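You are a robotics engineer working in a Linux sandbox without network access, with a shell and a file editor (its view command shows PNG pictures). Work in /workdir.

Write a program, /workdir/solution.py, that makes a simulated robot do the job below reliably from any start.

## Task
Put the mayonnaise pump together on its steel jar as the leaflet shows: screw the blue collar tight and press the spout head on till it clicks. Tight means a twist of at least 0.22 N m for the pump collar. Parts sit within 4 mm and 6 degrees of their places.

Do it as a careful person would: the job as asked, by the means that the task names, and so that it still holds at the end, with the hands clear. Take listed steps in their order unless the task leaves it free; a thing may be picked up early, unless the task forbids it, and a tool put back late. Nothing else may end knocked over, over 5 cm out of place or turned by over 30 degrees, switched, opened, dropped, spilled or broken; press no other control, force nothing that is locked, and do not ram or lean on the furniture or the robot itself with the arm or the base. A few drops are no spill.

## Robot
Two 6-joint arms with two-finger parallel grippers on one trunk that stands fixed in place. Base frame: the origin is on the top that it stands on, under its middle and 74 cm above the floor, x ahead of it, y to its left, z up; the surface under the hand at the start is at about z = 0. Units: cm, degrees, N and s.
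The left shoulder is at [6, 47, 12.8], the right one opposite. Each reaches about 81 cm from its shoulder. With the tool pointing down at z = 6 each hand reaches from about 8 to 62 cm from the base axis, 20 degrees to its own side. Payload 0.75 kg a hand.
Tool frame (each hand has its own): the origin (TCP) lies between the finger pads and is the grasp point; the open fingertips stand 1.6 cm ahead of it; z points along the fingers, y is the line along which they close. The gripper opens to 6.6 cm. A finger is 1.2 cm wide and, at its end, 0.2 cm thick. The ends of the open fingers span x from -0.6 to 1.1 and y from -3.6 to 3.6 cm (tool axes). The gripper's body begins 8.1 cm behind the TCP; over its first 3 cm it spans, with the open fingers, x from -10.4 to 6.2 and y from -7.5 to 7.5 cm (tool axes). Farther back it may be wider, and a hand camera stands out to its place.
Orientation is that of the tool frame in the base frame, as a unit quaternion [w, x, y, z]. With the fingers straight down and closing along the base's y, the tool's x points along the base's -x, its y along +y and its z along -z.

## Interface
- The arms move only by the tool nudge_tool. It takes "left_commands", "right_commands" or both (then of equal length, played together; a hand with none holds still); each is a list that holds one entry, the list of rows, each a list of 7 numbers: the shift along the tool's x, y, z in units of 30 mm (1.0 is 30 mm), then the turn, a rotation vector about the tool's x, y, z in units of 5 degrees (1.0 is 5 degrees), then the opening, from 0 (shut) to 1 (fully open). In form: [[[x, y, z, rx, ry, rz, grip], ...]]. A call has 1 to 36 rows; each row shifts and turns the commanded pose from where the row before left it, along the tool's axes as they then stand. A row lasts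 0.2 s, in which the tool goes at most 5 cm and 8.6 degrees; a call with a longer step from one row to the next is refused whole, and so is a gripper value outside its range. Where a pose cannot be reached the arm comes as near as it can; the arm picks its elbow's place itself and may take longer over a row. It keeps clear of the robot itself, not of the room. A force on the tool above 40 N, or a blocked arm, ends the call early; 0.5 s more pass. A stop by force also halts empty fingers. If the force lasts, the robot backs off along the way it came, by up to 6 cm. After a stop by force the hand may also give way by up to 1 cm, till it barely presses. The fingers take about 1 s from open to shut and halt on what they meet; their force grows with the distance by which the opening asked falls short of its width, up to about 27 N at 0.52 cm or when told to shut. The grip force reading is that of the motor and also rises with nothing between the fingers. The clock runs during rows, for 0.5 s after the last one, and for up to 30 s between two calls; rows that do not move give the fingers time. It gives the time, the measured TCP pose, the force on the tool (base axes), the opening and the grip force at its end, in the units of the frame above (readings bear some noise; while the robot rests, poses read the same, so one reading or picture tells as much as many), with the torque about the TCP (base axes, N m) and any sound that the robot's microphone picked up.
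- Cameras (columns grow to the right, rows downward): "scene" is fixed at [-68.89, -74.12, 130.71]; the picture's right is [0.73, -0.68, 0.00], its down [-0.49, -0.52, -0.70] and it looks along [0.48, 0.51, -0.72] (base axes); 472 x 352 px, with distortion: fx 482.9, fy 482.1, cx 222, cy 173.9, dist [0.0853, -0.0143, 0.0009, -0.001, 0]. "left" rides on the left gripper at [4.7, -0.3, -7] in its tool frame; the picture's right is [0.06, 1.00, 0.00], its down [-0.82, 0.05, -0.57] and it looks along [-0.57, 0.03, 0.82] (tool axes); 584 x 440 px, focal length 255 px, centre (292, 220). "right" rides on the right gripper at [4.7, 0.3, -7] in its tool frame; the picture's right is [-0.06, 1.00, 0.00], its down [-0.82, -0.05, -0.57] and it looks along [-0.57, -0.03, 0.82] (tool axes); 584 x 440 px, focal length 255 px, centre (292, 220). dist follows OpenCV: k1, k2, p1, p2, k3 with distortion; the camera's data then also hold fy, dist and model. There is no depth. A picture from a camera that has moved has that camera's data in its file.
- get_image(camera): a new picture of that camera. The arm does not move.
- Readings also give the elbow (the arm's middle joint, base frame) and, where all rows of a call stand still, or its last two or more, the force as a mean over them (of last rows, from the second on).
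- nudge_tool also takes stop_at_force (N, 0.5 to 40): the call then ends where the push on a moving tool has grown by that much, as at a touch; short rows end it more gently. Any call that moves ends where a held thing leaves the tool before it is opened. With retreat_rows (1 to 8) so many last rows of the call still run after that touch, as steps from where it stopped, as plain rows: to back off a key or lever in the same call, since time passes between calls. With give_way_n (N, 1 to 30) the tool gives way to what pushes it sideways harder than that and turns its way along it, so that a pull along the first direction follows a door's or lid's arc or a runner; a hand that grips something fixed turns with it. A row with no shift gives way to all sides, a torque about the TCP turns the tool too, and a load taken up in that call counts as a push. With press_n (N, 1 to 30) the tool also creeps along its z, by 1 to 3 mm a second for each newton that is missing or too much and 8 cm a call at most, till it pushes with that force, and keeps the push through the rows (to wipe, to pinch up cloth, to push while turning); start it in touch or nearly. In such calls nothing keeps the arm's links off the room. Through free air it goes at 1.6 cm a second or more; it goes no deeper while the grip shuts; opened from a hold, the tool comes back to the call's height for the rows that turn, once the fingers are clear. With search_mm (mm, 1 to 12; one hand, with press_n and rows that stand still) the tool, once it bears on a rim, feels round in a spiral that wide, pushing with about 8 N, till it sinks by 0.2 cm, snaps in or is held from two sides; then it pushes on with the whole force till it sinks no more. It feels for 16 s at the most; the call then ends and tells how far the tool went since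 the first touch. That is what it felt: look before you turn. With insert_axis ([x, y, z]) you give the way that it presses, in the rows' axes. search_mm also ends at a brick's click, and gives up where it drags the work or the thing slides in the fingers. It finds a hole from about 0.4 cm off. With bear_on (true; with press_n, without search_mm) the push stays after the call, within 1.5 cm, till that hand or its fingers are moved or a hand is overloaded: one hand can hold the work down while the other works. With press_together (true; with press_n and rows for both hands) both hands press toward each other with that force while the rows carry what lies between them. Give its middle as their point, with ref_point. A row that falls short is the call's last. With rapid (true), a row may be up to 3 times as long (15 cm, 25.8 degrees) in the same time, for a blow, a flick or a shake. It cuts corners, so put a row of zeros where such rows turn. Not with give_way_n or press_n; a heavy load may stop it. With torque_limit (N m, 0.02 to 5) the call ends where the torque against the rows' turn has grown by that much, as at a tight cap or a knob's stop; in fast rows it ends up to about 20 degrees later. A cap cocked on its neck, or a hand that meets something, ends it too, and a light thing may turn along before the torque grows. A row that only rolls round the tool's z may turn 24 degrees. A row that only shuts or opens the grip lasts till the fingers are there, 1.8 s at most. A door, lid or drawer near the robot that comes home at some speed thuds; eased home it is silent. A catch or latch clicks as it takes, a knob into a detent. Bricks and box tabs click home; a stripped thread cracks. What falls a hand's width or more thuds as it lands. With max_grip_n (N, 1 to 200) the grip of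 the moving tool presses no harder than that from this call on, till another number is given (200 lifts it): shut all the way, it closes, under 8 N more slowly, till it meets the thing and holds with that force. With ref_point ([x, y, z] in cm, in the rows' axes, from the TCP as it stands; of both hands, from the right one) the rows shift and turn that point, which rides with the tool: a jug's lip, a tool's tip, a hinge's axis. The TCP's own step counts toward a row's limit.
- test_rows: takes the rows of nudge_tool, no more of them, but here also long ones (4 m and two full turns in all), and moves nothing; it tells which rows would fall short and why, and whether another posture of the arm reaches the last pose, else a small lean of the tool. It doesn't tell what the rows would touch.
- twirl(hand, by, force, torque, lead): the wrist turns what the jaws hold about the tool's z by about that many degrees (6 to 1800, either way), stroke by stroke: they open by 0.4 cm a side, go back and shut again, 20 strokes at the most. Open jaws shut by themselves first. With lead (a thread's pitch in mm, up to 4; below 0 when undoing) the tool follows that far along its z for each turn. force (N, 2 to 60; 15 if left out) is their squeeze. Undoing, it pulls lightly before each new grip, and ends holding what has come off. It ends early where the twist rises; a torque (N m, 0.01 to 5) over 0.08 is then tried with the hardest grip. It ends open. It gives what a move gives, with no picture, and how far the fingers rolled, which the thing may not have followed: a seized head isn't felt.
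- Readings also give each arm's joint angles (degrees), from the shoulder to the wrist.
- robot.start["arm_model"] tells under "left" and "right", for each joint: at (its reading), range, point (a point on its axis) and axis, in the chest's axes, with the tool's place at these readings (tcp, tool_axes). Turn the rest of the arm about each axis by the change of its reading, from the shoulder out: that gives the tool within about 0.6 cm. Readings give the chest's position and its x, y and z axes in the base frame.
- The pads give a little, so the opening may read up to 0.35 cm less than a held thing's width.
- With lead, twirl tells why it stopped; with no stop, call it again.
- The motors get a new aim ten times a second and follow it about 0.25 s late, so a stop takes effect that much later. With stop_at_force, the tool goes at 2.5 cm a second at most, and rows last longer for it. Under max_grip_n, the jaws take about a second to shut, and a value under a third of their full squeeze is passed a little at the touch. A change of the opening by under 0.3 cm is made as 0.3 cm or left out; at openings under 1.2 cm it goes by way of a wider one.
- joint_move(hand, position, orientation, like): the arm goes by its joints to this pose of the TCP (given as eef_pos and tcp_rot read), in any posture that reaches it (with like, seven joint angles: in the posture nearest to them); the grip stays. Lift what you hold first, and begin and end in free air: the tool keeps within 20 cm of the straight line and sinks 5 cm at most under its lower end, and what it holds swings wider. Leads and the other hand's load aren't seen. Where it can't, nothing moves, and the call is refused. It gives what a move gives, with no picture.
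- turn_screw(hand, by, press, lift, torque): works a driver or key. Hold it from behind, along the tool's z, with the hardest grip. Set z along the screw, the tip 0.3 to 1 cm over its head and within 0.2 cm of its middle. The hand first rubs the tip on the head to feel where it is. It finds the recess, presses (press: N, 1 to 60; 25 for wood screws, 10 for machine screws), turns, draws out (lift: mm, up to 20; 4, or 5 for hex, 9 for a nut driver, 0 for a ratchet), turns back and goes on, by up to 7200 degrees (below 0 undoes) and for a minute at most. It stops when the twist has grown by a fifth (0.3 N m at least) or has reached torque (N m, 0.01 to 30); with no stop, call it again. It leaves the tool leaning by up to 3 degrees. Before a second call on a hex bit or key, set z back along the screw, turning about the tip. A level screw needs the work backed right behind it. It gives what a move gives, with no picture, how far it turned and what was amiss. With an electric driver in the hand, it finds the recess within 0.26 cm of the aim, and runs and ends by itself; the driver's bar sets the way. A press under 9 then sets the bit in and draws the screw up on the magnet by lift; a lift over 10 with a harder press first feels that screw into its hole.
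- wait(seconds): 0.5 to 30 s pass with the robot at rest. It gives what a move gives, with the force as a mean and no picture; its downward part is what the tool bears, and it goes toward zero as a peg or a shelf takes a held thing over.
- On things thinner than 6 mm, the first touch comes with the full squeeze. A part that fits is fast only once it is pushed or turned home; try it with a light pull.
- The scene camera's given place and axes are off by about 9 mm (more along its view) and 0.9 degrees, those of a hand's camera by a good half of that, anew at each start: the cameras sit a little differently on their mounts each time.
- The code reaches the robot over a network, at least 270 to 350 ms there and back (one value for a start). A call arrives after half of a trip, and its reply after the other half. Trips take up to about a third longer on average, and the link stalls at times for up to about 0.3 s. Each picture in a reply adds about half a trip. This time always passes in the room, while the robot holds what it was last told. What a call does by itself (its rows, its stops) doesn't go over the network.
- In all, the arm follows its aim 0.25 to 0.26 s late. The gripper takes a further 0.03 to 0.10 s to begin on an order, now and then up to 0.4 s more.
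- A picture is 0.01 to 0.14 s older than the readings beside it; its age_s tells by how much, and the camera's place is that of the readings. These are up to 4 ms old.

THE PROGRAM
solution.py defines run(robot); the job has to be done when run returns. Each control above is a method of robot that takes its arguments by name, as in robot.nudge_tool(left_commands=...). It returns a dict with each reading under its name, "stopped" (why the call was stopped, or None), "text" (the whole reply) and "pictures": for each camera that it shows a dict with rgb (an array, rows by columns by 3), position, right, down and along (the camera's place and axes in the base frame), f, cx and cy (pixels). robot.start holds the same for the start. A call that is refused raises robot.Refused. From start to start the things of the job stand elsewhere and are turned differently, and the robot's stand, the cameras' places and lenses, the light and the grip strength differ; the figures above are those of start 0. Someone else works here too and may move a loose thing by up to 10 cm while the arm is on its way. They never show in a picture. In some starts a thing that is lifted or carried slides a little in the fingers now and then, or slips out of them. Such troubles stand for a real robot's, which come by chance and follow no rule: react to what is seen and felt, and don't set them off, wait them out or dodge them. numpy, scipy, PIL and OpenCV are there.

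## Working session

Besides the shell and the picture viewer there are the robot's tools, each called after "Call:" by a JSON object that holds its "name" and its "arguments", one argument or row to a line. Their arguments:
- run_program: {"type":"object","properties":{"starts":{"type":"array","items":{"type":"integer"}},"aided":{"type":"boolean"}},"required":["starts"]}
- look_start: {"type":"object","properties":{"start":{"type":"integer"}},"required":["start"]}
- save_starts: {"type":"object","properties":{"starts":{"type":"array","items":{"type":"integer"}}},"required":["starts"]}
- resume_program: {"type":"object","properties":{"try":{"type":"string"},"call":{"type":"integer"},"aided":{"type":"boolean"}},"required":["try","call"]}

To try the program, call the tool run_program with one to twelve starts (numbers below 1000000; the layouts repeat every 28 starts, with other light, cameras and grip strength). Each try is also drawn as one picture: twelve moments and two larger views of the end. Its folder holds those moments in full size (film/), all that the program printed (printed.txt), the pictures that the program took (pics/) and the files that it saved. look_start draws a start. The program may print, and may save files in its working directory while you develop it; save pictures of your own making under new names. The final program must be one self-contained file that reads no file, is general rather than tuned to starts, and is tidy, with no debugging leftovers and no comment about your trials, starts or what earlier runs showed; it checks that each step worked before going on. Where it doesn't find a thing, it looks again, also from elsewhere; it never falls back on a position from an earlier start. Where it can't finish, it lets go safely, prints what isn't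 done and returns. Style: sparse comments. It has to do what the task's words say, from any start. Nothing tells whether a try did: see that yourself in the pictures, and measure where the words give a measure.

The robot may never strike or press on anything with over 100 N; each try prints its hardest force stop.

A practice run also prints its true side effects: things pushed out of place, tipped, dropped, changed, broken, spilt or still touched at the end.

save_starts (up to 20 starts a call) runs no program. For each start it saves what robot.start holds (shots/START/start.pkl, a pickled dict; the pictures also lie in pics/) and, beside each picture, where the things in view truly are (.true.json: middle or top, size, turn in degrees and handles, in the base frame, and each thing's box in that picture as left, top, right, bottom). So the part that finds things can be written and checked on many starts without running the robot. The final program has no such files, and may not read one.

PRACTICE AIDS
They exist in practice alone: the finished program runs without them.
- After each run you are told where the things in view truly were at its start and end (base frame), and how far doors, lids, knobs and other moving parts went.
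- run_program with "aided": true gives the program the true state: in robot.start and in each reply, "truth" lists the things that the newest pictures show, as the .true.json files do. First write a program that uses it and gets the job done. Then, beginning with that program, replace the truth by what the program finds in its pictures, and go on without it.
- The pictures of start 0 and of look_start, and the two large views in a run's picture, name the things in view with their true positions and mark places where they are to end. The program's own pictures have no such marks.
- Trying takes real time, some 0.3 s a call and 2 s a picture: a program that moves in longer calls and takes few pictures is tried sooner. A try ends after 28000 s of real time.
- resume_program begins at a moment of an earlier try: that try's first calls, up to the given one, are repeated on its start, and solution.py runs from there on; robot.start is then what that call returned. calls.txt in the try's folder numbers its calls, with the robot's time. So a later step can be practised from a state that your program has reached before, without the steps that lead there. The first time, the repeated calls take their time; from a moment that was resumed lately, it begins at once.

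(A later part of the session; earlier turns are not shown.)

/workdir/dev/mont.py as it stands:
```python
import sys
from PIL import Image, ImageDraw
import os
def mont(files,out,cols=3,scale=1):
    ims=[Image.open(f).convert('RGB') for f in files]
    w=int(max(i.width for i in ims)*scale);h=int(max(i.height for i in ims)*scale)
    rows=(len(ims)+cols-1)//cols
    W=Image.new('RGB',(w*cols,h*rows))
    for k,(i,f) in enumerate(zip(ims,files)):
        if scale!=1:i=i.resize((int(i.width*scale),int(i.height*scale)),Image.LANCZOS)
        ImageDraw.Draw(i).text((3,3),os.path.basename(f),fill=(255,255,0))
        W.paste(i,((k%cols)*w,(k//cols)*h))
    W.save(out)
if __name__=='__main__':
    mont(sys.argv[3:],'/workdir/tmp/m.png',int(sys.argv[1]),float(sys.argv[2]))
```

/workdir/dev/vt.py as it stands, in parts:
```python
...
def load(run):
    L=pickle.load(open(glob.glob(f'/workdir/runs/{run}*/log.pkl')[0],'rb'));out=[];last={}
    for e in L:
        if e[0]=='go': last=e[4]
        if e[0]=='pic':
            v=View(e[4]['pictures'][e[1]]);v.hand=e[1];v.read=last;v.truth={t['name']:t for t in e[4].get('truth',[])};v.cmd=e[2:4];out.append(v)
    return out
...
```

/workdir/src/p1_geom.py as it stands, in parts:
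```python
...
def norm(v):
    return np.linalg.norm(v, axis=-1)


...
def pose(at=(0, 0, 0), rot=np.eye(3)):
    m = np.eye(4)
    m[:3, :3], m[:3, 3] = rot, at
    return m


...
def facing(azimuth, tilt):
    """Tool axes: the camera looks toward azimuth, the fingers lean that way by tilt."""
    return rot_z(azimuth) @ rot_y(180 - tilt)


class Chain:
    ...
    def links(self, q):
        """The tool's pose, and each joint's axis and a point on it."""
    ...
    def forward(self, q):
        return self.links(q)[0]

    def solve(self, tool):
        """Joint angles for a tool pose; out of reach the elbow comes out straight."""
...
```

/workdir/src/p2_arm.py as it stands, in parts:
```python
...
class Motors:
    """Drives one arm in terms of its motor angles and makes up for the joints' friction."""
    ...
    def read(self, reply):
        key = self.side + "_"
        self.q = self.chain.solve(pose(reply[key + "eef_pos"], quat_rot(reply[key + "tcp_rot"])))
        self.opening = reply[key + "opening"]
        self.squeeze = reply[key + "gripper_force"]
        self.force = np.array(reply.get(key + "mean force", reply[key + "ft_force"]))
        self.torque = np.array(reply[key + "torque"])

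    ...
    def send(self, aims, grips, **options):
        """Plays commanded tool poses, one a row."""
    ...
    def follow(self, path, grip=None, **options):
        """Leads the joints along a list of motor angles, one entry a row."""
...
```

```bash
cd /workdir; python3 dev/mont.py 3 0.9 runs/004_start0/pics/002_right.png runs/004_start0/pics/005_left.png runs/004_start0/pics/010_left.png runs/004_start0/pics/020_left.png runs/004_start0/pics/027_right.png runs/004_start0/pics/035_right.png runs/005_start0/pics/009_right.png runs/005_start0/pics/010_left.png runs/005_start0/pics/045_right.png; cat runs/005_start0/solution.py | head -90
```

```text
import numpy as np, pickle, time
from scipy.spatial.transform import Rotation as Rot
np.set_printoptions(precision=2,suppress=True,linewidth=200)
LOG=[]
def quatR(q): return Rot.from_quat([q[1],q[2],q[3],q[0]]).as_matrix()
DOWN=np.diag([-1.,1,-1])
def Rz(a): return Rot.from_euler('z',a,degrees=True).as_matrix()
def Ry(a): return Rot.from_euler('y',a,degrees=True).as_matrix()
def Rx(a): return Rot.from_euler('x',a,degrees=True).as_matrix()
def ori(psi,tau): return Rz(psi)@Ry(-tau)@DOWN
CAM=np.array([4.7,0,-7.])
class Arm:
    def __init__(s,robot,name):
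        s.robot=robot;s.name=name
        s.p=np.array(robot.start[name+'_eef_pos']);s.R=quatR(robot.start[name+'_tcp_rot']);s.g=1.
    def rows(s,p,R,g=None,step=2.5,hold=2):
        g=s.g if g is None else g
        p=np.array(p,float)
        rv=Rot.from_matrix(s.R.T@R).as_rotvec()
        n=int(max(1,np.ceil(np.linalg.norm(p-s.p)/step),np.ceil(np.degrees(np.linalg.norm(rv))/7)))
        rows=[];Rk=s.R.copy();dR=Rot.from_rotvec(rv/n).as_matrix()
        for k in range(n):
            rows.append([*(Rk.T@(p-s.p)/n/3),*(np.degrees(rv/n)/5),g]);Rk=Rk@dR
        rows+=[[0,0,0,0,0,0,g]]*hold
        s.p=p;s.R=R;s.g=g
        return [[float(v) for v in r] for r in rows]
    def go(s,p,R=None,g=None,step=2.5,hold=2,quiet=False,**kw):
        R=s.R if R is None else R
        rows=s.rows(p,R,g,step,hold)
        for i in range(0,len(rows),36):
            r=s.robot.nudge_tool(**{s.name+'_commands':[rows[i:i+36]]},**kw)
        n=s.name
        if not quiet: print(n,'cmd',s.p,'err',r[n+'_eef_pos']-s.p,'rot',Rot.from_matrix(quatR(r[n+'_tcp_rot'])@s.R.T).as_rotvec(degrees=True),r['stopped'],r['clock'],r[n+'_ft_force'],r[n+'_joint angles'],r[n+'_opening'])
        LOG.append(('go',n,s.p,s.R,r));s.last=r
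        return r
    def pic(s):
        r=s.robot.get_image(camera=s.name);LOG.append(('pic',s.name,s.p,s.R,r));return r
    def look(s,tgt,dist,psi,tau,up=12,g=None):
        R=ori(psi,tau);a=np.radians(35-up)
        d=R@np.array([-np.sin(a),0,np.cos(a)])
        s.go(np.array(tgt)-dist*d-R@CAM,R,g);return s.pic()
def run(robot):
    L=Arm(robot,'left');R=Arm(robot,'right')
    # look at each other
    R.go([22,-6,27],ori(90,55));L.go([22,12,27],ori(0,0));R.pic()
    L.go([22,12,27],ori(-90,0));R.pic()
    L.go([22,12,27],ori(-90,0),g=0.3,hold=5);R.pic();L.pic()
    L.go([22,12,27],ori(-90,0),g=0,hold=5);R.pic();L.pic()
    L.go([22,12,27],ori(-90,0),g=0.6,hold=5);L.pic()
    L.go([22,25,27],ori(-60,0),g=1,hold=5)
    for g in (0.6,0.3,0,1):
        R.go([22,-12,27],ori(70,0),g=g,hold=5);R.pic()
    # stand
    R.go([17,-22,22],ori(70,0));R.pic()
    R.go([20,-23,15],ori(70,0));R.pic()
    R.go([20,-23,15],ori(0,0));R.pic()
    R.go([20,-23,15],ori(0,-25));R.pic()
    R.go([14,-20,18],ori(0,0));R.pic()
    R.go([13.5,-14,16],ori(0,0));R.pic()
    R.go([12.5,-15,8],ori(0,0));R.pic()
    R.go([13.5,-14,20],ori(0,0))
    R.go([22,-24,22],ori(140,30));R.pic()
    R.go([24,-27,12],ori(140,45));R.pic()
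    R.go([24,-27,22],ori(140,30))
    R.go([12,-22,20],ori(60,30));R.pic()
    R.go([10,-26,10],ori(50,40));R.pic()
    R.go([12,-22,24],ori(60,0))
    R.go([24,-25,26],ori(60,0))
    # board
    L.go([19.3,27.8,12],ori(0,0));L.pic()
    L.go([19.3,27.8,7],ori(0,0));L.pic()
    L.go([15,24,8],ori(0,-25));L.pic()
    L.go([15,24,10],ori(-70,0));L.pic()
    L.go([19.3,28,7],ori(-70,30));L.pic()
    L.go([14,20,8],ori(-90,30));L.pic()
    L.go([11,28,7],ori(-110,30));L.pic()
    L.go([18.5,17.5,7],ori(-90,0));L.pic()
    L.go([18.5,20,18],ori(-90,0));L.pic()
    L.go([16,3.6,18],ori(-90,0));L.pic()
    L.go([16,3.6,18],ori(-90,30));L.pic()
    L.go([16,3.6,15],ori(-14,0));L.pic()
    L.go([16,6,18],ori(-14,-25));L.pic()
    # small steps
    L.go([16,3.6,16],ori(-70,0))
    for ax in range(3):
        for d in [0.1]*8+[-0.1]*16+[0.1]*8:
            p=L.p.copy();p[ax]+=d;L.go(p,hold=2)
    pickle.dump(LOG,open('log.pkl','wb'))
```

View /workdir/tmp/m.png

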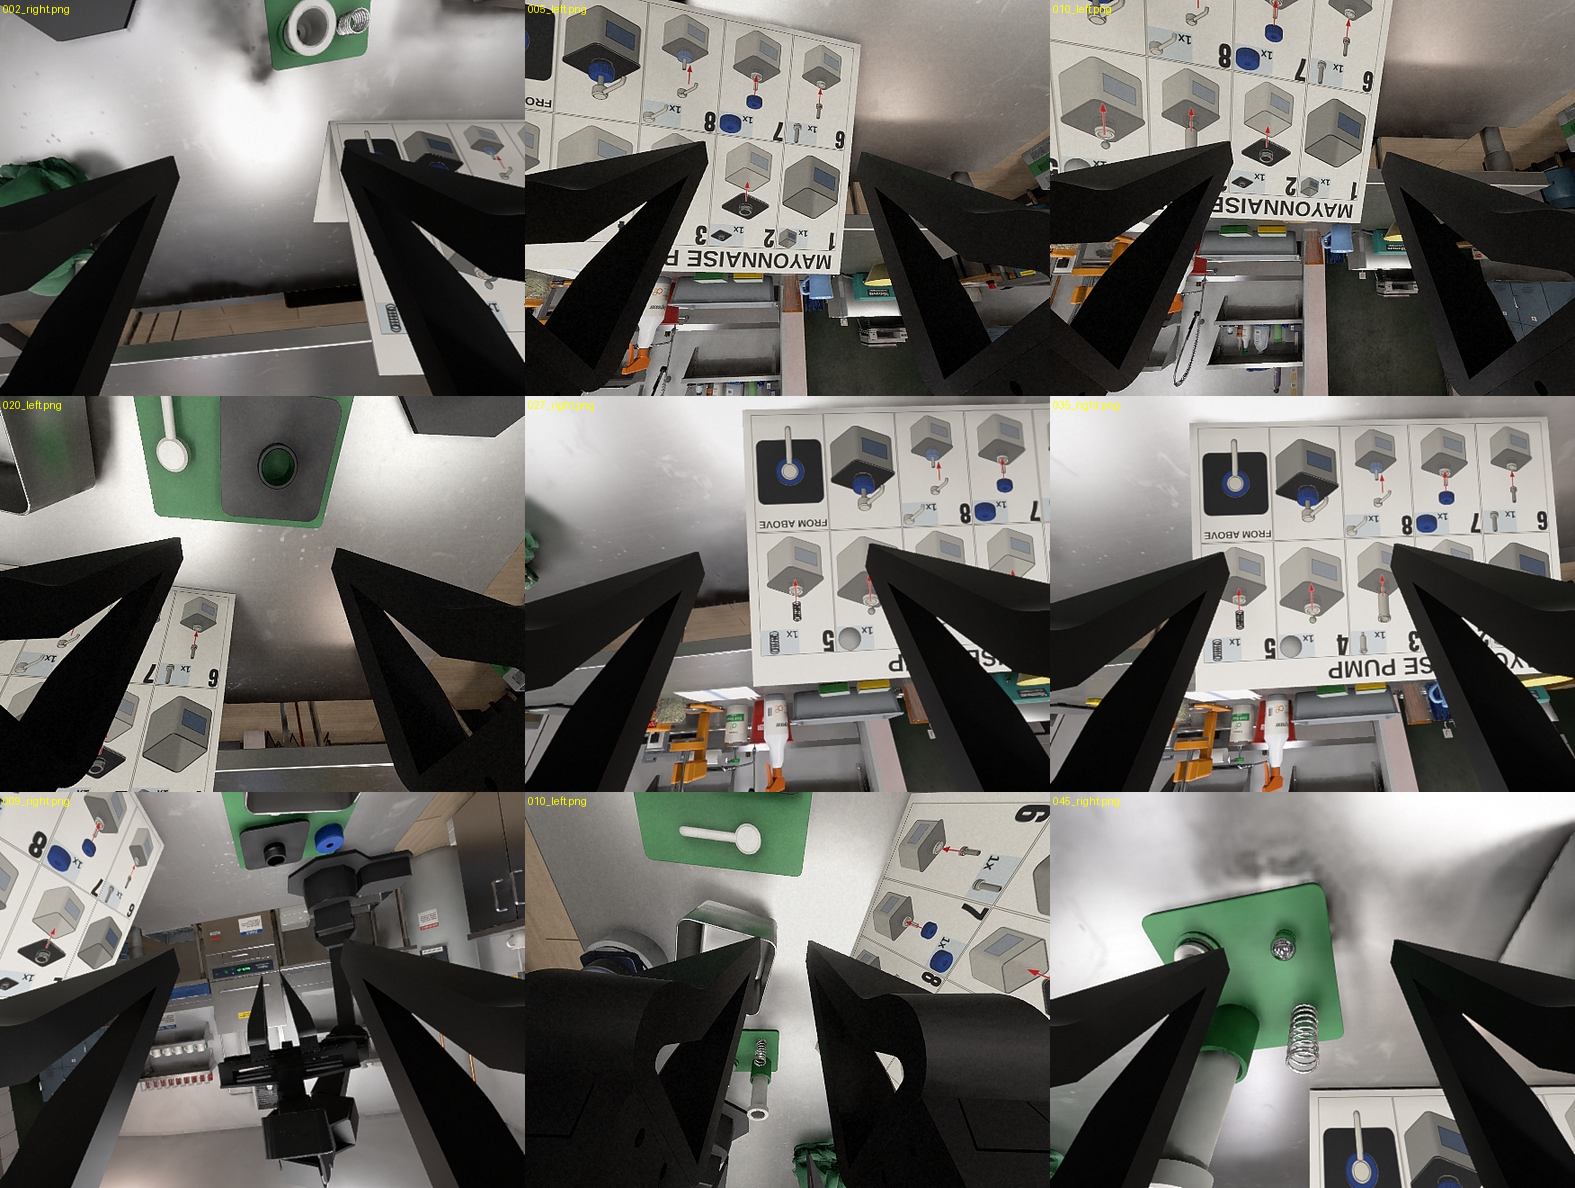

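```bash
cd /workdir; cat > dev/t1.py <<'EOF'
import pickle
np.set_printoptions(precision=2,suppress=True,linewidth=200)
def run(robot):
    M={}
    def rep(r):
        for m in M.values(): m.read(r)
    for h in ('left','right'): M[h]=Motors(robot,h,rep)
    def go(m,T,step=2):
        q1=m.chain.solve(T);n=int(max(1,np.ceil(abs(q1-m.q).max()/4),np.ceil(norm(T[:3,3]-m.chain.forward(m.q)[:3,3])/step)))
        return m.follow([m.q+(q1-m.q)*(k+1)/n for k in range(n)])
    rs=np.random.RandomState(1);log=[]
    go(M['right'],pose([22,-30,28],facing(40,0)))
    for h,p,o in [('left',[17,0,19],facing(-70,15)),('left',[24,30,24],facing(-60,0)),('right',[17,0,19],facing(70,15))]:
        m=M[h];go(m,pose(p,o));E=[]
        if p[0]==24: continue
        for k in range(12):
            T=pose(p+rs.uniform(-1,1,3)*[.3,.3,.8],o);e=[]
            go(m,T);e.append(m.chain.forward(m.q)[:3,3]-T[:3,3])
            for i in range(5):
                F,ax,pt=m.chain.links(m.q);J=np.cross(ax,F[:3,3]-pt).T*np.pi/180
                d=np.zeros(6);d[3:5]=np.linalg.solve(J[:2,3:5],(T[:3,3]-F[:3,3])[:2])
                c0=m.chain.solve(m.aim);q0=m.q;c=c0+d*0.9
                m.send([m.chain.forward(c)]*(1 if k%2 else 3),[m.grip]*(1 if k%2 else 3))
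                e.append(m.chain.forward(m.q)[:3,3]-T[:3,3]);log.append((h,k,i,c0,c,q0,m.q))
            E.append(e)
        E=np.array(E);print(h,p,'rms per iteration (mm)',(10*np.sqrt((E**2).mean(0))).round(2).tolist())
    pickle.dump(log,open('log.pkl','wb'))
EOF
cat src/p1_geom.py src/p2_arm.py dev/t1.py > solution.py
```

```text
(no output)
```

Call:
{"name": "run_program", "arguments": {
  "starts": [0]
}}

```text
start 0: the program ran to its end; ended at 210 s after 148 calls; force stops 0; side effects: none; picture: runs/008_start0/film.png
truly, at the start (base frame, cm): pump jar middle [16.1, 3.6, 5.2], turned -104.0 degrees; pump lid middle [19.3, 27.8, 2.5], turned -93.0 degrees; pump barrel middle [20.0, -23.0, 6.5], turned -90.0 degrees; pump spring middle [20.0, -17.0, 3.3], turned -90.0 degrees; pump plunger middle [13.5, -23.0, 3.8], turned -90.0 degrees; pump collar middle [9.4, 28.4, 1.9], turned -93.0 degrees; spout head middle [15.4, 17.5, 1.9], turned -93.0 degrees; mayonnaise pump leaflet middle [43.8, 0.6, 13.3], turned -99.0 degrees; draining stand middle [17.0, -20.0, 2.7], turned -90.0 degrees; draining board middle [16.1, 24.5, 0.4], turned -93.0 degrees
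truly, at the end (base frame, cm): pump jar middle [16.1, 3.6, 5.2], turned -104.0 degrees; pump lid middle [19.3, 27.8, 2.5], turned -93.0 degrees; pump barrel middle [20.0, -23.0, 6.5], turned -90.0 degrees; pump spring middle [20.0, -17.0, 3.3], turned -90.0 degrees; pump plunger middle [13.5, -23.0, 3.8], turned -90.0 degrees; pump collar middle [9.4, 28.4, 1.9], turned -93.0 degrees; spout head middle [15.4, 17.5, 1.9], turned -93.0 degrees; draining board middle [16.1, 24.5, 0.4], turned -93.0 degrees; draining stand middle [17.0, -20.0, 2.7], turned -90.0 degrees; mayonnaise pump leaflet middle [43.8, 0.6, 13.3], turned -99.0 degrees
left [17, 0, 19] rms per iteration (mm) [[1.18, 0.91, 1.42], [0.81, 0.75, 1.41], [0.78, 0.84, 1.75], [0.42, 0.9, 1.75], [0.49, 0.72, 1.61], [0.49, 0.86, 1.78]]
right [17, 0, 19] rms per iteration (mm) [[1.21, 0.9, 1.52], [0.74, 0.67, 1.65], [0.72, 0.71, 1.97], [0.69, 0.7, 1.9], [0.48, 0.67, 1.95], [0.25, 0.74, 1.8]]
```

```bash
cd /workdir; python3 -c "
import pickle,numpy as np
np.set_printoptions(precision=2,suppress=True,linewidth=200)
L=pickle.load(open('runs/008_start0/log.pkl','rb'))
for h,k,i,c0,c,q0,q in L[:45]:
    print(k,i,'dc',(c-c0)[3:5],'dq',q-q0,'c-q',c-q)
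"
```

```text
0 0 dc [-0.83  0.1 ] dq [ 0.1  -0.04  0.09 -0.78 -0.1   0.12] c-q [ 0.22 -0.26 -0.44 -0.87  0.32  0.27]
0 1 dc [-0.35  0.08] dq [-0.    0.02 -0.07 -0.68  0.23  0.15] c-q [ 0.23 -0.28 -0.37 -0.54  0.17  0.11]
0 2 dc [ 0.27 -0.05] dq [ 0.03  0.06 -0.14  0.26  0.31 -0.02] c-q [ 0.19 -0.34 -0.23 -0.53 -0.2   0.13]
0 3 dc [-0.04 -0.18] dq [-0.07 -0.03  0.02  0.19 -0.   -0.11] c-q [ 0.26 -0.31 -0.25 -0.76 -0.38  0.25]
0 4 dc [-0.05 -0.2 ] dq [ 0.03 -0.06  0.11 -0.12 -0.77  0.05] c-q [ 0.23 -0.25 -0.36 -0.68  0.19  0.2 ]
1 0 dc [-0.34 -0.15] dq [-0.02  0.13 -0.3   0.01  0.33 -0.02] c-q [-0.06  0.06 -0.29 -0.76 -0.41 -0.07]
1 1 dc [-0.3  -0.11] dq [-0.07  0.05 -0.09 -0.15 -0.44 -0.14] c-q [ 0.01  0.01 -0.2  -0.9  -0.08  0.07]
1 2 dc [0.01 0.4 ] dq [-0.01 -0.   -0.01 -0.08  0.1   0.01] c-q [ 0.02  0.01 -0.19 -0.82  0.23  0.07]
1 3 dc [0.1  0.33] dq [ 0.01 -0.06  0.07 -0.07  0.73  0.06] c-q [ 0.01  0.06 -0.25 -0.65 -0.18  0.  ]
1 4 dc [ 0.14 -0.42] dq [ 0.01  0.03 -0.01 -0.01 -0.34  0.01] c-q [-0.    0.03 -0.24 -0.5  -0.25 -0.01]
2 0 dc [-0.12  0.18] dq [-0.01 -0.03  0.02  0.    0.01 -0.01] c-q [-0.14 -0.39 -0.33 -0.52  0.24 -0.28]
2 1 dc [-0.1   0.15] dq [ 0.03 -0.06  0.08 -0.09 -0.1   0.04] c-q [-0.16 -0.33 -0.41 -0.53  0.49 -0.32]
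2 2 dc [-0.08  0.14] dq [ 0.02  0.05 -0.12 -0.23  0.49 -0.09] c-q [-0.18 -0.38 -0.28 -0.38  0.14 -0.23]
2 3 dc [ 0.08 -0.16] dq [-0.01 -0.01 -0.01  0.    0.02 -0.01] c-q [-0.17 -0.37 -0.27 -0.3  -0.04 -0.22]
2 4 dc [ 0.11 -0.17] dq [-0.03 -0.06  0.08  0.07 -0.11  0.12] c-q [-0.14 -0.31 -0.36 -0.26 -0.09 -0.34]
3 0 dc [0.32 0.02] dq [ 0.04 -0.05  0.04  0.16  0.    0.01] c-q [ 0.21 -0.48 -0.55 -0.48 -0.04  0.22]
3 1 dc [ 0.08 -0.04] dq [-0.04 -0.05  0.01  0.08 -0.06  0.01] c-q [ 0.25 -0.43 -0.56 -0.48 -0.02  0.21]
3 2 dc [ 0.09 -0.01] dq [ 0.01  0.02 -0.1  -0.    0.08  0.01] c-q [ 0.24 -0.45 -0.46 -0.39 -0.12  0.2 ]
3 3 dc [0.07 0.02] dq [ 0.   -0.09  0.12 -0.   -0.19 -0.  ] c-q [ 0.24 -0.36 -0.58 -0.31  0.09  0.2 ]
3 4 dc [0.07 0.04] dq [ 0.01  0.   -0.06 -0.    0.06  0.02] c-q [ 0.22 -0.36 -0.52 -0.24  0.07  0.18]
4 0 dc [ 0.1  -0.08] dq [ 0.   -0.   -0.03 -0.    0.04  0.  ] c-q [ 0.4  -0.33 -0.35 -0.71 -0.15  0.44]
4 1 dc [ 0.1  -0.08] dq [ 0.01 -0.04  0.07 -0.01 -0.19  0.01] c-q [ 0.39 -0.29 -0.42 -0.6  -0.04  0.44]
4 2 dc [ 0.09 -0.  ] dq [ 0.   -0.02  0.01 -0.    0.01  0.  ] c-q [ 0.39 -0.27 -0.43 -0.51 -0.05  0.43]
4 3 dc [ 0.09 -0.03] dq [ 0.02 -0.02  0.02 -0.   -0.01  0.02] c-q [ 0.37 -0.25 -0.45 -0.42 -0.07  0.42]
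4 4 dc [ 0.05 -0.05] dq [ 0.02 -0.02  0.02 -0.   -0.01  0.02] c-q [ 0.36 -0.24 -0.47 -0.36 -0.11  0.4 ]
5 0 dc [-0.5  -0.13] dq [ 0.   -0.   -0.02 -0.    0.02  0.  ] c-q [ 0.11  0.11 -0.87 -0.88  0.07  0.19]
5 1 dc [-0.5  -0.13] dq [-0.04 -0.   -0.27 -0.49  0.12 -0.04] c-q [ 0.16  0.11 -0.61 -0.89 -0.18  0.23]
5 2 dc [0.04 0.02] dq [-0.02  0.03 -0.08  0.    0.05 -0.02] c-q [ 0.17  0.08 -0.52 -0.85 -0.22  0.25]
5 3 dc [0.08 0.07] dq [ 0.05 -0.01  0.01 -0.1  -0.07  0.06] c-q [ 0.13  0.09 -0.53 -0.67 -0.08  0.18]
5 4 dc [0.06 0.12] dq [ 0.   -0.09  0.12 -0.01 -0.19  0.  ] c-q [ 0.13  0.18 -0.65 -0.6   0.24  0.18]
6 0 dc [0.2  0.39] dq [-0.    0.02 -0.03  0.    0.01 -0.  ] c-q [ 0.2  -0.17 -0.19 -0.41  0.22  0.33]
6 1 dc [0.21 0.42] dq [-0.   -0.07  0.17  0.52  0.54 -0.08] c-q [ 0.2  -0.1  -0.35 -0.73  0.1   0.41]
6 2 dc [-0.26 -0.25] dq [ 0.02  0.04 -0.12 -0.19 -0.08  0.15] c-q [ 0.18 -0.14 -0.24 -0.79 -0.08  0.26]
6 3 dc [-0.14 -0.06] dq [ 0.03  0.01 -0.03 -0.09  0.1   0.05] c-q [ 0.15 -0.15 -0.2  -0.84 -0.23  0.22]
6 4 dc [-0.12 -0.11] dq [0. 0. 0. 0. 0. 0.] c-q [ 0.15 -0.15 -0.2  -0.96 -0.35  0.22]
7 0 dc [-0.17 -0.02] dq [0. 0. 0. 0. 0. 0.] c-q [ 0.23 -0.33 -0.38 -0.8   0.23  0.27]
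7 1 dc [-0.17 -0.02] dq [ 0.04  0.03 -0.1  -0.23  0.34 -0.07] c-q [ 0.19 -0.36 -0.28 -0.74 -0.12  0.34]
7 2 dc [-0.05 -0.21] dq [-0.   -0.03  0.   -0.03 -0.46  0.06] c-q [ 0.19 -0.32 -0.28 -0.75  0.12  0.28]
7 3 dc [-0.01  0.19] dq [-0.01 -0.04  0.06  0.   -0.02 -0.01] c-q [ 0.2  -0.28 -0.34 -0.77  0.33  0.29]
7 4 dc [0.   0.13] dq [-0.04  0.03 -0.06 -0.14  0.38 -0.08] c-q [ 0.24 -0.31 -0.28 -0.63  0.08  0.36]
8 0 dc [-0.02 -0.28] dq [-0.03  0.03 -0.05  0.32 -0.32  0.05] c-q [-0.01 -0.33 -0.55 -0.54  0.25  0.05]
8 1 dc [-0.22  0.07] dq [-0.01 -0.01 -0.01  0.    0.02 -0.01] c-q [ 0.   -0.32 -0.54 -0.76  0.3   0.06]
8 2 dc [-0.2   0.06] dq [ 0.   -0.03  0.   -0.21  0.61 -0.1 ] c-q [-0.   -0.29 -0.54 -0.75 -0.25  0.16]
8 3 dc [-0.01 -0.5 ] dq [-0.01 -0.   -0.09 -0.03 -0.41  0.06] c-q [ 0.01 -0.29 -0.46 -0.73 -0.34  0.1 ]
8 4 dc [ 0.03 -0.04] dq [-0.02 -0.07  0.1  -0.   -0.18 -0.02] c-q [ 0.02 -0.21 -0.55 -0.69 -0.21  0.12]
```

```bash
cd /workdir; cat > dev/t1.py <<'EOF'
import pickle
np.set_printoptions(precision=2,suppress=True,linewidth=200)
def run(robot):
    M={}
    def rep(r):
        for m in M.values(): m.read(r)
    for h in ('left','right'): M[h]=Motors(robot,h,rep)
    def go(m,T,step=2):
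        q1=m.chain.solve(T);n=int(max(1,np.ceil(abs(q1-m.q).max()/4),np.ceil(norm(T[:3,3]-m.chain.forward(m.q)[:3,3])/step)))
        return m.follow([m.q+(q1-m.q)*(k+1)/n for k in range(n)])
    log=[]
    go(M['right'],pose([22,-30,28],facing(40,0)))
    m=M['left'];go(m,pose([17,0,22],facing(-70,15)))
    for j in (4,3,0):
        for d in [.06]*28+[0]*2+[-.06]*28:
            c=m.chain.solve(m.aim);c[j]+=d*(.5 if j==0 else 1)
            r=m.send([m.chain.forward(c)]*2,[m.grip]*2)
            log.append((j,c,m.q,r['left_eef_pos'],r['left_joint angles'],r['left_tcp_rot'],r['left_ft_force'],r['left_torque'],r['left_elbow'],m.aim))
    pickle.dump(log,open('log.pkl','wb'))
EOF
cat src/p1_geom.py src/p2_arm.py dev/t1.py > solution.py
```

```text
(no output)
```

Call:
{"name": "run_program", "arguments": {
  "starts": [0]
}}

```text
start 0: the program ran to its end; ended at 236 s after 176 calls; force stops 0; side effects: none; picture: runs/009_start0/film.png
truly, at the start (base frame, cm): pump jar middle [16.1, 3.6, 5.2], turned -104.0 degrees; pump lid middle [19.3, 27.8, 2.5], turned -93.0 degrees; pump barrel middle [20.0, -23.0, 6.5], turned -90.0 degrees; pump spring middle [20.0, -17.0, 3.3], turned -90.0 degrees; pump plunger middle [13.5, -23.0, 3.8], turned -90.0 degrees; pump collar middle [9.4, 28.4, 1.9], turned -93.0 degrees; spout head middle [15.4, 17.5, 1.9], turned -93.0 degrees; mayonnaise pump leaflet middle [43.8, 0.6, 13.3], turned -99.0 degrees; draining stand middle [17.0, -20.0, 2.7], turned -90.0 degrees; draining board middle [16.1, 24.5, 0.4], turned -93.0 degrees
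truly, at the end (base frame, cm): pump jar middle [16.1, 3.6, 5.2], turned -104.0 degrees; pump lid middle [19.3, 27.8, 2.5], turned -93.0 degrees; pump barrel middle [20.0, -23.0, 6.5], turned -90.0 degrees; valve ball middle [13.5, -17.0, 2.4], turned -90.0 degrees; pump spring middle [20.0, -17.0, 3.3], turned -90.0 degrees; pump plunger middle [13.5, -23.0, 3.8], turned -90.0 degrees; pump collar middle [9.4, 28.4, 1.9], turned -93.0 degrees; spout head middle [15.4, 17.5, 1.9], turned -93.0 degrees; mayonnaise pump leaflet middle [43.8, 0.6, 13.3], turned -99.0 degrees; draining stand middle [17.0, -20.0, 2.7], turned -90.0 degrees; draining board middle [16.1, 24.5, 0.4], turned -93.0 degrees
```

```bash
cd /workdir; python3 -c "
import pickle,numpy as np
np.set_printoptions(precision=2,suppress=True,linewidth=200)
L=pickle.load(open('runs/009_start0/log.pkl','rb'))
for i,(j,c,q,p,ja,rot,f,t,el,aim) in enumerate(L):
    if j!=3: print(j,'c %.2f'%c[j],'aim',aim[:3,3],'p',np.array(p),np.array(ja)[[0,1,3,4,5,6]],np.array(f))
"
```

```text
4 c 76.81 aim [16.96  0.01 21.75] p [16.68  0.1  21.62] [78.2 14.3 74.6 -2.7 76.8  8.2] [-0.9 -0.4 -1.1]
4 c 76.87 aim [16.95  0.03 21.75] p [16.69  0.11 21.61] [78.2 14.3 74.6 -2.7 76.9  8.2] [-0.3 -1.9  1. ]
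4 c 76.93 aim [16.95  0.05 21.74] p [16.7   0.12 21.61] [78.2 14.3 74.7 -2.7 76.9  8.2] [-0.7 -1.8  0.6]
4 c 76.99 aim [16.94  0.07 21.74] p [16.71  0.12 21.6 ] [78.2 14.3 74.7 -2.7 76.9  8.2] [-1.5  2.2 -0.8]
4 c 77.05 aim [16.94  0.09 21.73] p [16.71  0.12 21.6 ] [78.2 14.3 74.6 -2.7 76.9  8.2] [-1.1  2.2 -0.7]
4 c 77.11 aim [16.94  0.11 21.73] p [16.73  0.2  21.57] [78.2 14.3 74.6 -2.7 77.1  8.2] [-0.8  2.2 -1.1]
4 c 77.17 aim [16.93  0.13 21.72] p [16.73  0.2  21.57] [78.2 14.3 74.6 -2.7 77.1  8.2] [-1.2  2.2 -1.6]
4 c 77.23 aim [16.93  0.15 21.72] p [16.74  0.2  21.57] [78.2 14.3 74.6 -2.7 77.1  8.2] [-0.8  2.9 -1. ]
4 c 77.29 aim [16.92  0.17 21.71] p [16.74  0.2  21.57] [78.2 14.3 74.6 -2.7 77.1  8.2] [-1.2  2.1 -0.5]
4 c 77.35 aim [16.92  0.19 21.71] p [16.74  0.25 21.57] [78.2 14.3 74.6 -2.7 77.3  8.2] [-1.1  4.9 -1.8]
4 c 77.41 aim [16.91  0.21 21.7 ] p [16.74  0.38 21.54] [78.2 14.3 74.6 -2.8 77.7  8.2] [-2.9 11.2 -4.8]
4 c 77.47 aim [16.91  0.23 21.7 ] p [16.74  0.39 21.55] [78.2 14.4 74.5 -2.8 77.8  8.2] [-3.   9.6 -4.7]
4 c 77.53 aim [16.91  0.25 21.69] p [16.75  0.38 21.56] [78.1 14.4 74.5 -2.8 77.8  8.2] [-1.3  3.4 -1.5]
4 c 77.59 aim [16.9   0.27 21.69] p [16.76  0.38 21.57] [78.1 14.4 74.5 -2.8 77.8  8.2] [-2.6  4.9 -1.5]
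4 c 77.65 aim [16.9   0.29 21.68] p [16.77  0.36 21.57] [78.1 14.4 74.5 -2.8 77.8  8.2] [-0.6  1.   0.3]
4 c 77.71 aim [16.89  0.31 21.68] p [16.77  0.36 21.57] [78.1 14.4 74.5 -2.8 77.8  8.1] [-0.6  0.3 -0.2]
4 c 77.77 aim [16.89  0.33 21.67] p [16.78  0.36 21.57] [78.1 14.4 74.5 -2.8 77.7  8.1] [ 0.  -0.2 -1.1]
4 c 77.83 aim [16.89  0.35 21.67] p [16.79  0.4  21.55] [78.1 14.4 74.5 -2.8 77.8  8.1] [-0.7  0.6  0.3]
4 c 77.89 aim [16.88  0.37 21.66] p [16.79  0.4  21.54] [78.1 14.4 74.5 -2.8 77.8  8.1] [-0.5  0.5  0.6]
4 c 77.95 aim [16.88  0.39 21.66] p [16.79  0.41 21.53] [78.1 14.4 74.5 -2.8 77.8  8.1] [-0.6 -0.6 -0.1]
4 c 78.01 aim [16.87  0.41 21.65] p [16.8   0.4  21.54] [78.1 14.4 74.5 -2.8 77.9  8.1] [-0.7 -0.1  0.7]
4 c 78.07 aim [16.87  0.43 21.65] p [16.8   0.4  21.53] [78.1 14.4 74.5 -2.8 77.9  8.1] [ 0.   0.6 -0.8]
4 c 78.13 aim [16.86  0.45 21.64] p [16.8   0.43 21.52] [78.1 14.4 74.5 -2.9 77.9  8.1] [-0.4  2.5 -0.5]
4 c 78.19 aim [16.86  0.47 21.64] p [16.82  0.56 21.47] [78.1 14.4 74.5 -2.9 78.3  8.1] [-1.1  6.6 -3. ]
4 c 78.25 aim [16.86  0.49 21.63] p [16.82  0.56 21.47] [78.1 14.4 74.5 -2.9 78.3  8.1] [ 0.6 -2.5  1.4]
4 c 78.31 aim [16.85  0.51 21.63] p [16.83  0.56 21.46] [78.1 14.4 74.5 -3.  78.3  8.1] [ 1.2 -3.3  3. ]
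4 c 78.37 aim [16.85  0.53 21.62] p [16.82  0.56 21.45] [78.1 14.4 74.5 -3.  78.3  8.1] [ 0.1 -3.   2.1]
4 c 78.43 aim [16.84  0.55 21.62] p [16.82  0.56 21.45] [78.1 14.4 74.5 -3.  78.2  8.1] [ 1.1 -6.8  3.7]
4 c 78.43 aim [16.84  0.55 21.62] p [16.82  0.57 21.43] [78.1 14.4 74.6 -3.  78.2  8.1] [ 2.  -7.3  3.1]
4 c 78.43 aim [16.84  0.55 21.62] p [16.82  0.58 21.42] [78.1 14.4 74.6 -3.  78.2  8.1] [ 1.9 -5.8  3.3]
4 c 78.37 aim [16.85  0.53 21.62] p [16.8   0.59 21.43] [78.1 14.4 74.6 -3.  78.2  8.1] [ 1.9 -5.5  2.9]
4 c 78.31 aim [16.85  0.51 21.63] p [16.8   0.6  21.42] [78.1 14.4 74.7 -3.  78.2  8.1] [-0.7  0.6 -0.2]
4 c 78.25 aim [16.86  0.49 21.63] p [16.81  0.6  21.42] [78.1 14.4 74.7 -3.  78.2  8.1] [-1.3  5.  -2. ]
4 c 78.19 aim [16.86  0.47 21.64] p [16.81  0.59 21.43] [78.1 14.4 74.6 -3.  78.2  8.1] [-0.6  5.2 -1.8]
4 c 78.13 aim [16.86  0.45 21.64] p [16.8   0.62 21.43] [78.1 14.4 74.6 -3.  78.3  8.1] [-1.7  9.3 -4.2]
4 c 78.07 aim [16.87  0.43 21.65] p [16.81  0.59 21.51] [78.1 14.4 74.4 -3.  78.4  8.1] [-2.6 13.2 -6.4]
4 c 78.01 aim [16.87  0.41 21.65] p [16.81  0.57 21.52] [78.1 14.5 74.4 -3.  78.4  8.1] [-2.4 11.8 -4.6]
4 c 77.95 aim [16.88  0.39 21.66] p [16.82  0.56 21.54] [78.1 14.5 74.4 -3.  78.4  8.1] [-1.3  5.  -2.4]
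4 c 77.89 aim [16.88  0.37 21.66] p [16.83  0.43 21.55] [78.1 14.5 74.3 -3.  78.   8.1] [ 1.4 -2.2  2.3]
4 c 77.83 aim [16.89  0.35 21.67] p [16.83  0.43 21.54] [78.1 14.5 74.4 -3.  78.   8.1] [ 1.4 -3.1  1.6]
4 c 77.77 aim [16.89  0.33 21.67] p [16.84  0.43 21.54] [78.1 14.5 74.4 -3.  78.   8.1] [-0.7  6.  -3.2]
4 c 77.71 aim [16.89  0.31 21.68] p [16.84  0.42 21.54] [78.1 14.5 74.3 -3.  78.   8.1] [-2.   6.9 -1.9]
4 c 77.65 aim [16.9   0.29 21.68] p [16.84  0.41 21.55] [78.1 14.5 74.3 -3.  78.   8.1] [-1.8  5.7 -2.2]
4 c 77.59 aim [16.9   0.27 21.69] p [16.84  0.41 21.55] [78.1 14.5 74.3 -3.  78.   8.1] [-0.7  5.8 -1.3]
4 c 77.53 aim [16.91  0.25 21.69] p [16.89  0.29 21.61] [78.1 14.5 74.3 -3.  77.7  8.1] [-0.4 -2.3  2.3]
4 c 77.47 aim [16.91  0.23 21.7 ] p [16.81  0.27 21.59] [78.1 14.5 74.3 -2.8 77.7  8.1] [-1.8  4.9 -2.8]
4 c 77.41 aim [16.91  0.21 21.7 ] p [16.82  0.27 21.6 ] [78.1 14.5 74.3 -2.8 77.7  8.1] [-0.6  4.8 -1.4]
4 c 77.35 aim [16.92  0.19 21.71] p [16.82  0.26 21.6 ] [78.1 14.5 74.2 -2.8 77.7  8.1] [-1.8  4.8 -1.4]
4 c 77.29 aim [16.92  0.17 21.71] p [16.83  0.26 21.6 ] [78.1 14.5 74.2 -2.8 77.7  8.1] [ 0.3 -0.5  0.3]
4 c 77.23 aim [16.93  0.15 21.72] p [16.83  0.26 21.6 ] [78.1 14.5 74.2 -2.8 77.7  8.1] [ 0.  -0.4 -0.2]
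4 c 77.17 aim [16.93  0.13 21.72] p [16.85  0.1  21.64] [78.1 14.5 74.3 -2.8 77.2  8.1] [ 0.4 -5.9  2.7]
4 c 77.11 aim [16.94  0.11 21.73] p [16.85  0.11 21.62] [78.1 14.5 74.3 -2.8 77.2  8.1] [ 0.9 -5.1  4. ]
4 c 77.05 aim [16.94  0.09 21.73] p [16.86  0.11 21.61] [78.1 14.5 74.3 -2.8 77.2  8.1] [ 0.  -0.8  0.9]
4 c 76.99 aim [16.94  0.07 21.74] p [16.86  0.12 21.61] [78.1 14.5 74.3 -2.8 77.2  8.1] [0.  0.2 0.1]
4 c 76.93 aim [16.95  0.05 21.74] p [16.86  0.12 21.61] [78.1 14.5 74.3 -2.8 77.2  8.1] [-1.7  3.8 -1.5]
4 c 76.87 aim [16.95  0.03 21.75] p [16.87  0.11 21.61] [78.1 14.5 74.3 -2.8 77.2  8.1] [-1.4  4.8 -1.9]
4 c 76.81 aim [16.96  0.01 21.75] p [16.87  0.11 21.61] [78.1 14.5 74.3 -2.8 77.2  8.1] [-0.6  4.2 -1.5]
4 c 76.75 aim [16.96 -0.01 21.76] p [16.91 -0.03 21.64] [78.1 14.5 74.3 -2.8 76.7  8.1] [ 1.2 -5.8  4.8]
0 c -77.67 aim [16.98 -0.01 21.76] p [16.94  0.11 21.56] [78.  14.4 74.5 -2.8 76.9  8. ] [-2.   4.5 -1.7]
0 c -77.64 aim [17.01  0.   21.76] p [16.95  0.11 21.57] [78.  14.5 74.5 -2.8 76.9  8. ] [-1.4  3.2 -1.3]
0 c -77.61 aim [17.03  0.01 21.76] p [16.95  0.1  21.57] [78.  14.5 74.5 -2.8 76.9  8. ] [-0.5 -1.9  0.9]
0 c -77.58 aim [17.06  0.01 21.76] p [16.95  0.1  21.57] [78.  14.5 74.5 -2.8 76.9  8. ] [-1.5  2.6 -1.8]
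0 c -77.55 aim [17.08  0.02 21.76] p [16.96  0.1  21.57] [77.9 14.5 74.5 -2.8 76.9  8. ] [-1.   2.3 -1.3]
0 c -77.52 aim [17.11  0.02 21.76] p [16.97  0.1  21.58] [77.9 14.5 74.5 -2.8 76.9  8. ] [-1.4  2.4 -1.2]
0 c -77.49 aim [17.13  0.03 21.76] p [16.97  0.1  21.58] [77.9 14.5 74.5 -2.7 76.9  8. ] [-1.6 -1.5 -0.8]
0 c -77.46 aim [17.16  0.04 21.76] p [16.98  0.1  21.58] [77.9 14.5 74.5 -2.7 76.9  8. ] [-1.  -1.1 -0.9]
0 c -77.43 aim [17.18  0.04 21.76] p [16.98  0.11 21.58] [77.9 14.5 74.5 -2.7 76.9  8. ] [-0.9 -1.2 -0.9]
0 c -77.40 aim [17.21  0.05 21.76] p [16.99  0.11 21.58] [77.9 14.4 74.5 -2.7 76.9  8. ] [-0.9 -0.7 -0.5]
0 c -77.37 aim [17.23  0.05 21.76] p [17.03  0.11 21.57] [77.9 14.4 74.5 -2.7 76.8  7.9] [ 0.2 -4.2  1.8]
0 c -77.34 aim [17.26  0.06 21.76] p [17.04  0.12 21.56] [77.9 14.4 74.5 -2.7 76.8  7.9] [-0.2 -3.7  2.3]
0 c -77.31 aim [17.28  0.06 21.76] p [17.04  0.12 21.56] [77.8 14.4 74.5 -2.7 76.8  7.9] [-1.8 -0.7 -0.4]
0 c -77.28 aim [17.3   0.07 21.76] p [17.17  0.18 21.55] [77.7 14.4 74.5 -2.6 76.8  7.7] [-2.2  0.  -1.5]
0 c -77.25 aim [17.33  0.08 21.76] p [17.18  0.18 21.55] [77.6 14.4 74.5 -2.6 76.8  7.7] [-0.8  0.1 -0.6]
0 c -77.22 aim [17.35  0.08 21.76] p [17.19  0.21 21.45] [77.6 14.4 74.7 -2.7 76.8  7.7] [-0.6  0.8 -1.3]
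0 c -77.19 aim [17.38  0.09 21.76] p [17.2   0.23 21.45] [77.6 14.4 74.7 -2.8 76.8  7.7] [-0.2  0.1 -1.5]
0 c -77.16 aim [17.4   0.09 21.76] p [17.21  0.23 21.45] [77.6 14.4 74.7 -2.8 76.8  7.7] [ 0.6  0.5 -1.3]
0 c -77.13 aim [17.43  0.1  21.76] p [17.22  0.23 21.46] [77.6 14.4 74.7 -2.8 76.8  7.7] [-0.9  1.1 -0.1]
0 c -77.10 aim [17.45  0.11 21.76] p [17.23  0.26 21.46] [77.6 14.4 74.7 -2.8 76.9  7.7] [-1.3  4.7 -3.1]
0 c -77.07 aim [17.48  0.11 21.76] p [17.24  0.26 21.47] [77.6 14.4 74.7 -2.8 76.9  7.7] [-1.5  3.  -2.7]
0 c -77.04 aim [17.5   0.12 21.76] p [17.29  0.24 21.49] [77.6 14.4 74.7 -2.8 76.9  7.7] [-1.4  3.3 -1.5]
0 c -77.01 aim [17.53  0.12 21.76] p [17.39  0.28 21.51] [77.4 14.4 74.7 -2.8 76.9  7.7] [-0.5 -3.   1.4]
0 c -76.98 aim [17.55  0.13 21.76] p [17.41  0.3  21.51] [77.4 14.4 74.7 -2.8 76.9  7.7] [-0.9  1.3 -2.1]
0 c -76.95 aim [17.57  0.14 21.76] p [17.43  0.26 21.53] [77.4 14.4 74.7 -2.8 76.8  7.7] [-1.5  1.4 -1.1]
0 c -76.92 aim [17.6   0.14 21.76] p [17.45  0.22 21.53] [77.4 14.4 74.7 -2.8 76.6  7.7] [ 1.8 -6.8  2.7]
0 c -76.89 aim [17.62  0.15 21.76] p [17.45  0.23 21.52] [77.4 14.4 74.7 -2.8 76.6  7.7] [ 1.4 -6.   2.8]
0 c -76.86 aim [17.65  0.15 21.76] p [17.53  0.21 21.51] [77.3 14.4 74.7 -2.8 76.5  7.7] [ 0.5 -5.2  2. ]
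0 c -76.86 aim [17.65  0.15 21.76] p [17.54  0.22 21.5 ] [77.3 14.4 74.7 -2.8 76.5  7.7] [ 0.2 -5.2  1.5]
0 c -76.86 aim [17.65  0.15 21.76] p [17.55  0.23 21.5 ] [77.3 14.4 74.8 -2.8 76.5  7.7] [-0.4 -4.8  1. ]
0 c -76.89 aim [17.62  0.15 21.76] p [17.56  0.24 21.49] [77.2 14.4 74.8 -2.8 76.5  7.7] [ 1.5 -5.8  2.8]
0 c -76.92 aim [17.6   0.14 21.76] p [17.57  0.25 21.48] [77.2 14.4 74.8 -2.8 76.5  7.7] [-0.4  2.1 -0.7]
0 c -76.95 aim [17.57  0.14 21.76] p [17.58  0.25 21.48] [77.2 14.4 74.8 -2.8 76.5  7.7] [ 0.7 -3.1  0.4]
0 c -76.98 aim [17.55  0.13 21.76] p [17.58  0.26 21.48] [77.2 14.4 74.8 -2.8 76.5  7.8] [ 0.9 -2.9  1.6]
0 c -77.01 aim [17.53  0.12 21.76] p [17.58  0.26 21.48] [77.2 14.4 74.8 -2.8 76.5  7.8] [ 0.1 -2.3 -0.6]
0 c -77.04 aim [17.5   0.12 21.76] p [17.57  0.31 21.48] [77.2 14.4 74.8 -2.8 76.6  7.8] [ 0.3  2.3 -2.1]
0 c -77.07 aim [17.48  0.11 21.76] p [17.57  0.31 21.49] [77.2 14.4 74.8 -2.8 76.6  7.8] [-0.2  2.5 -2.1]
0 c -77.10 aim [17.45  0.11 21.76] p [17.58  0.3  21.5 ] [77.2 14.4 74.8 -2.8 76.6  7.8] [-0.6  2.5 -0.8]
0 c -77.13 aim [17.43  0.1  21.76] p [17.57  0.31 21.5 ] [77.2 14.4 74.8 -2.8 76.7  7.8] [-0.5  3.3 -2. ]
0 c -77.16 aim [17.4   0.09 21.76] p [17.58  0.31 21.51] [77.2 14.4 74.8 -2.8 76.7  7.9] [ 1.4 -1.9  1.1]
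0 c -77.19 aim [17.38  0.09 21.76] p [17.58  0.31 21.52] [77.2 14.4 74.8 -2.8 76.7  8. ] [ 1.3  1.2 -1.3]
0 c -77.22 aim [17.35  0.08 21.76] p [17.57  0.31 21.53] [77.2 14.4 74.7 -2.8 76.7  8. ] [ 0.5  1.5 -0.2]
0 c -77.25 aim [17.33  0.08 21.76] p [17.57  0.3  21.53] [77.2 14.4 74.7 -2.8 76.7  8. ] [-0.1  1.4 -1.3]
0 c -77.28 aim [17.3   0.07 21.76] p [17.55  0.29 21.53] [77.3 14.3 74.7 -2.9 76.7  8. ] [ 1.2  1.2 -1.4]
0 c -77.31 aim [17.28  0.06 21.76] p [17.55  0.29 21.53] [77.3 14.3 74.7 -2.9 76.7  8. ] [0.7 0.  0. ]
0 c -77.34 aim [17.26  0.06 21.76] p [17.47  0.26 21.55] [77.3 14.3 74.7 -2.6 76.8  8. ] [-0.7  1.1 -1.2]
0 c -77.37 aim [17.23  0.05 21.76] p [17.46  0.27 21.55] [77.3 14.4 74.7 -2.6 76.8  8. ] [-0.9  5.6 -2. ]
0 c -77.40 aim [17.21  0.05 21.76] p [17.45  0.26 21.56] [77.3 14.4 74.7 -2.6 76.8  8. ] [-0.9  5.1 -2.8]
0 c -77.43 aim [17.18  0.04 21.76] p [17.44  0.25 21.57] [77.3 14.4 74.7 -2.6 76.8  8. ] [ 0.1  5.4 -2.5]
0 c -77.46 aim [17.16  0.04 21.76] p [17.43  0.25 21.58] [77.3 14.4 74.6 -2.6 76.8  8. ] [-0.7  5.  -1.8]
0 c -77.49 aim [17.13  0.03 21.76] p [17.42  0.25 21.58] [77.3 14.4 74.6 -2.6 76.9  8. ] [-0.6  5.3 -3. ]
0 c -77.52 aim [17.11  0.02 21.76] p [17.4   0.26 21.58] [77.3 14.4 74.6 -2.6 76.9  8. ] [-0.7  4.7 -2.8]
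0 c -77.55 aim [17.08  0.02 21.76] p [17.37  0.31 21.57] [77.3 14.4 74.6 -2.6 77.1  8. ] [-0.6  8.7 -4.5]
0 c -77.58 aim [17.06  0.01 21.76] p [17.35  0.29 21.58] [77.4 14.4 74.5 -2.6 77.1  8. ] [-0.2  7.3 -3.7]
0 c -77.61 aim [17.03  0.01 21.76] p [17.34  0.28 21.6 ] [77.4 14.4 74.5 -2.6 77.1  8. ] [-0.3  5.8 -4.1]
0 c -77.64 aim [17.01  0.   21.76] p [17.32  0.28 21.59] [77.4 14.4 74.4 -2.6 77.1  8. ] [-0.4  5.4 -2.3]
0 c -77.67 aim [16.98 -0.01 21.76] p [17.2   0.22 21.63] [77.6 14.4 74.4 -2.6 77.1  8. ] [ 1.1  1.  -0.3]
0 c -77.70 aim [16.96 -0.01 21.76] p [17.19  0.22 21.63] [77.6 14.4 74.4 -2.6 77.1  8. ] [ 1.6 -0.1 -0.3]
```

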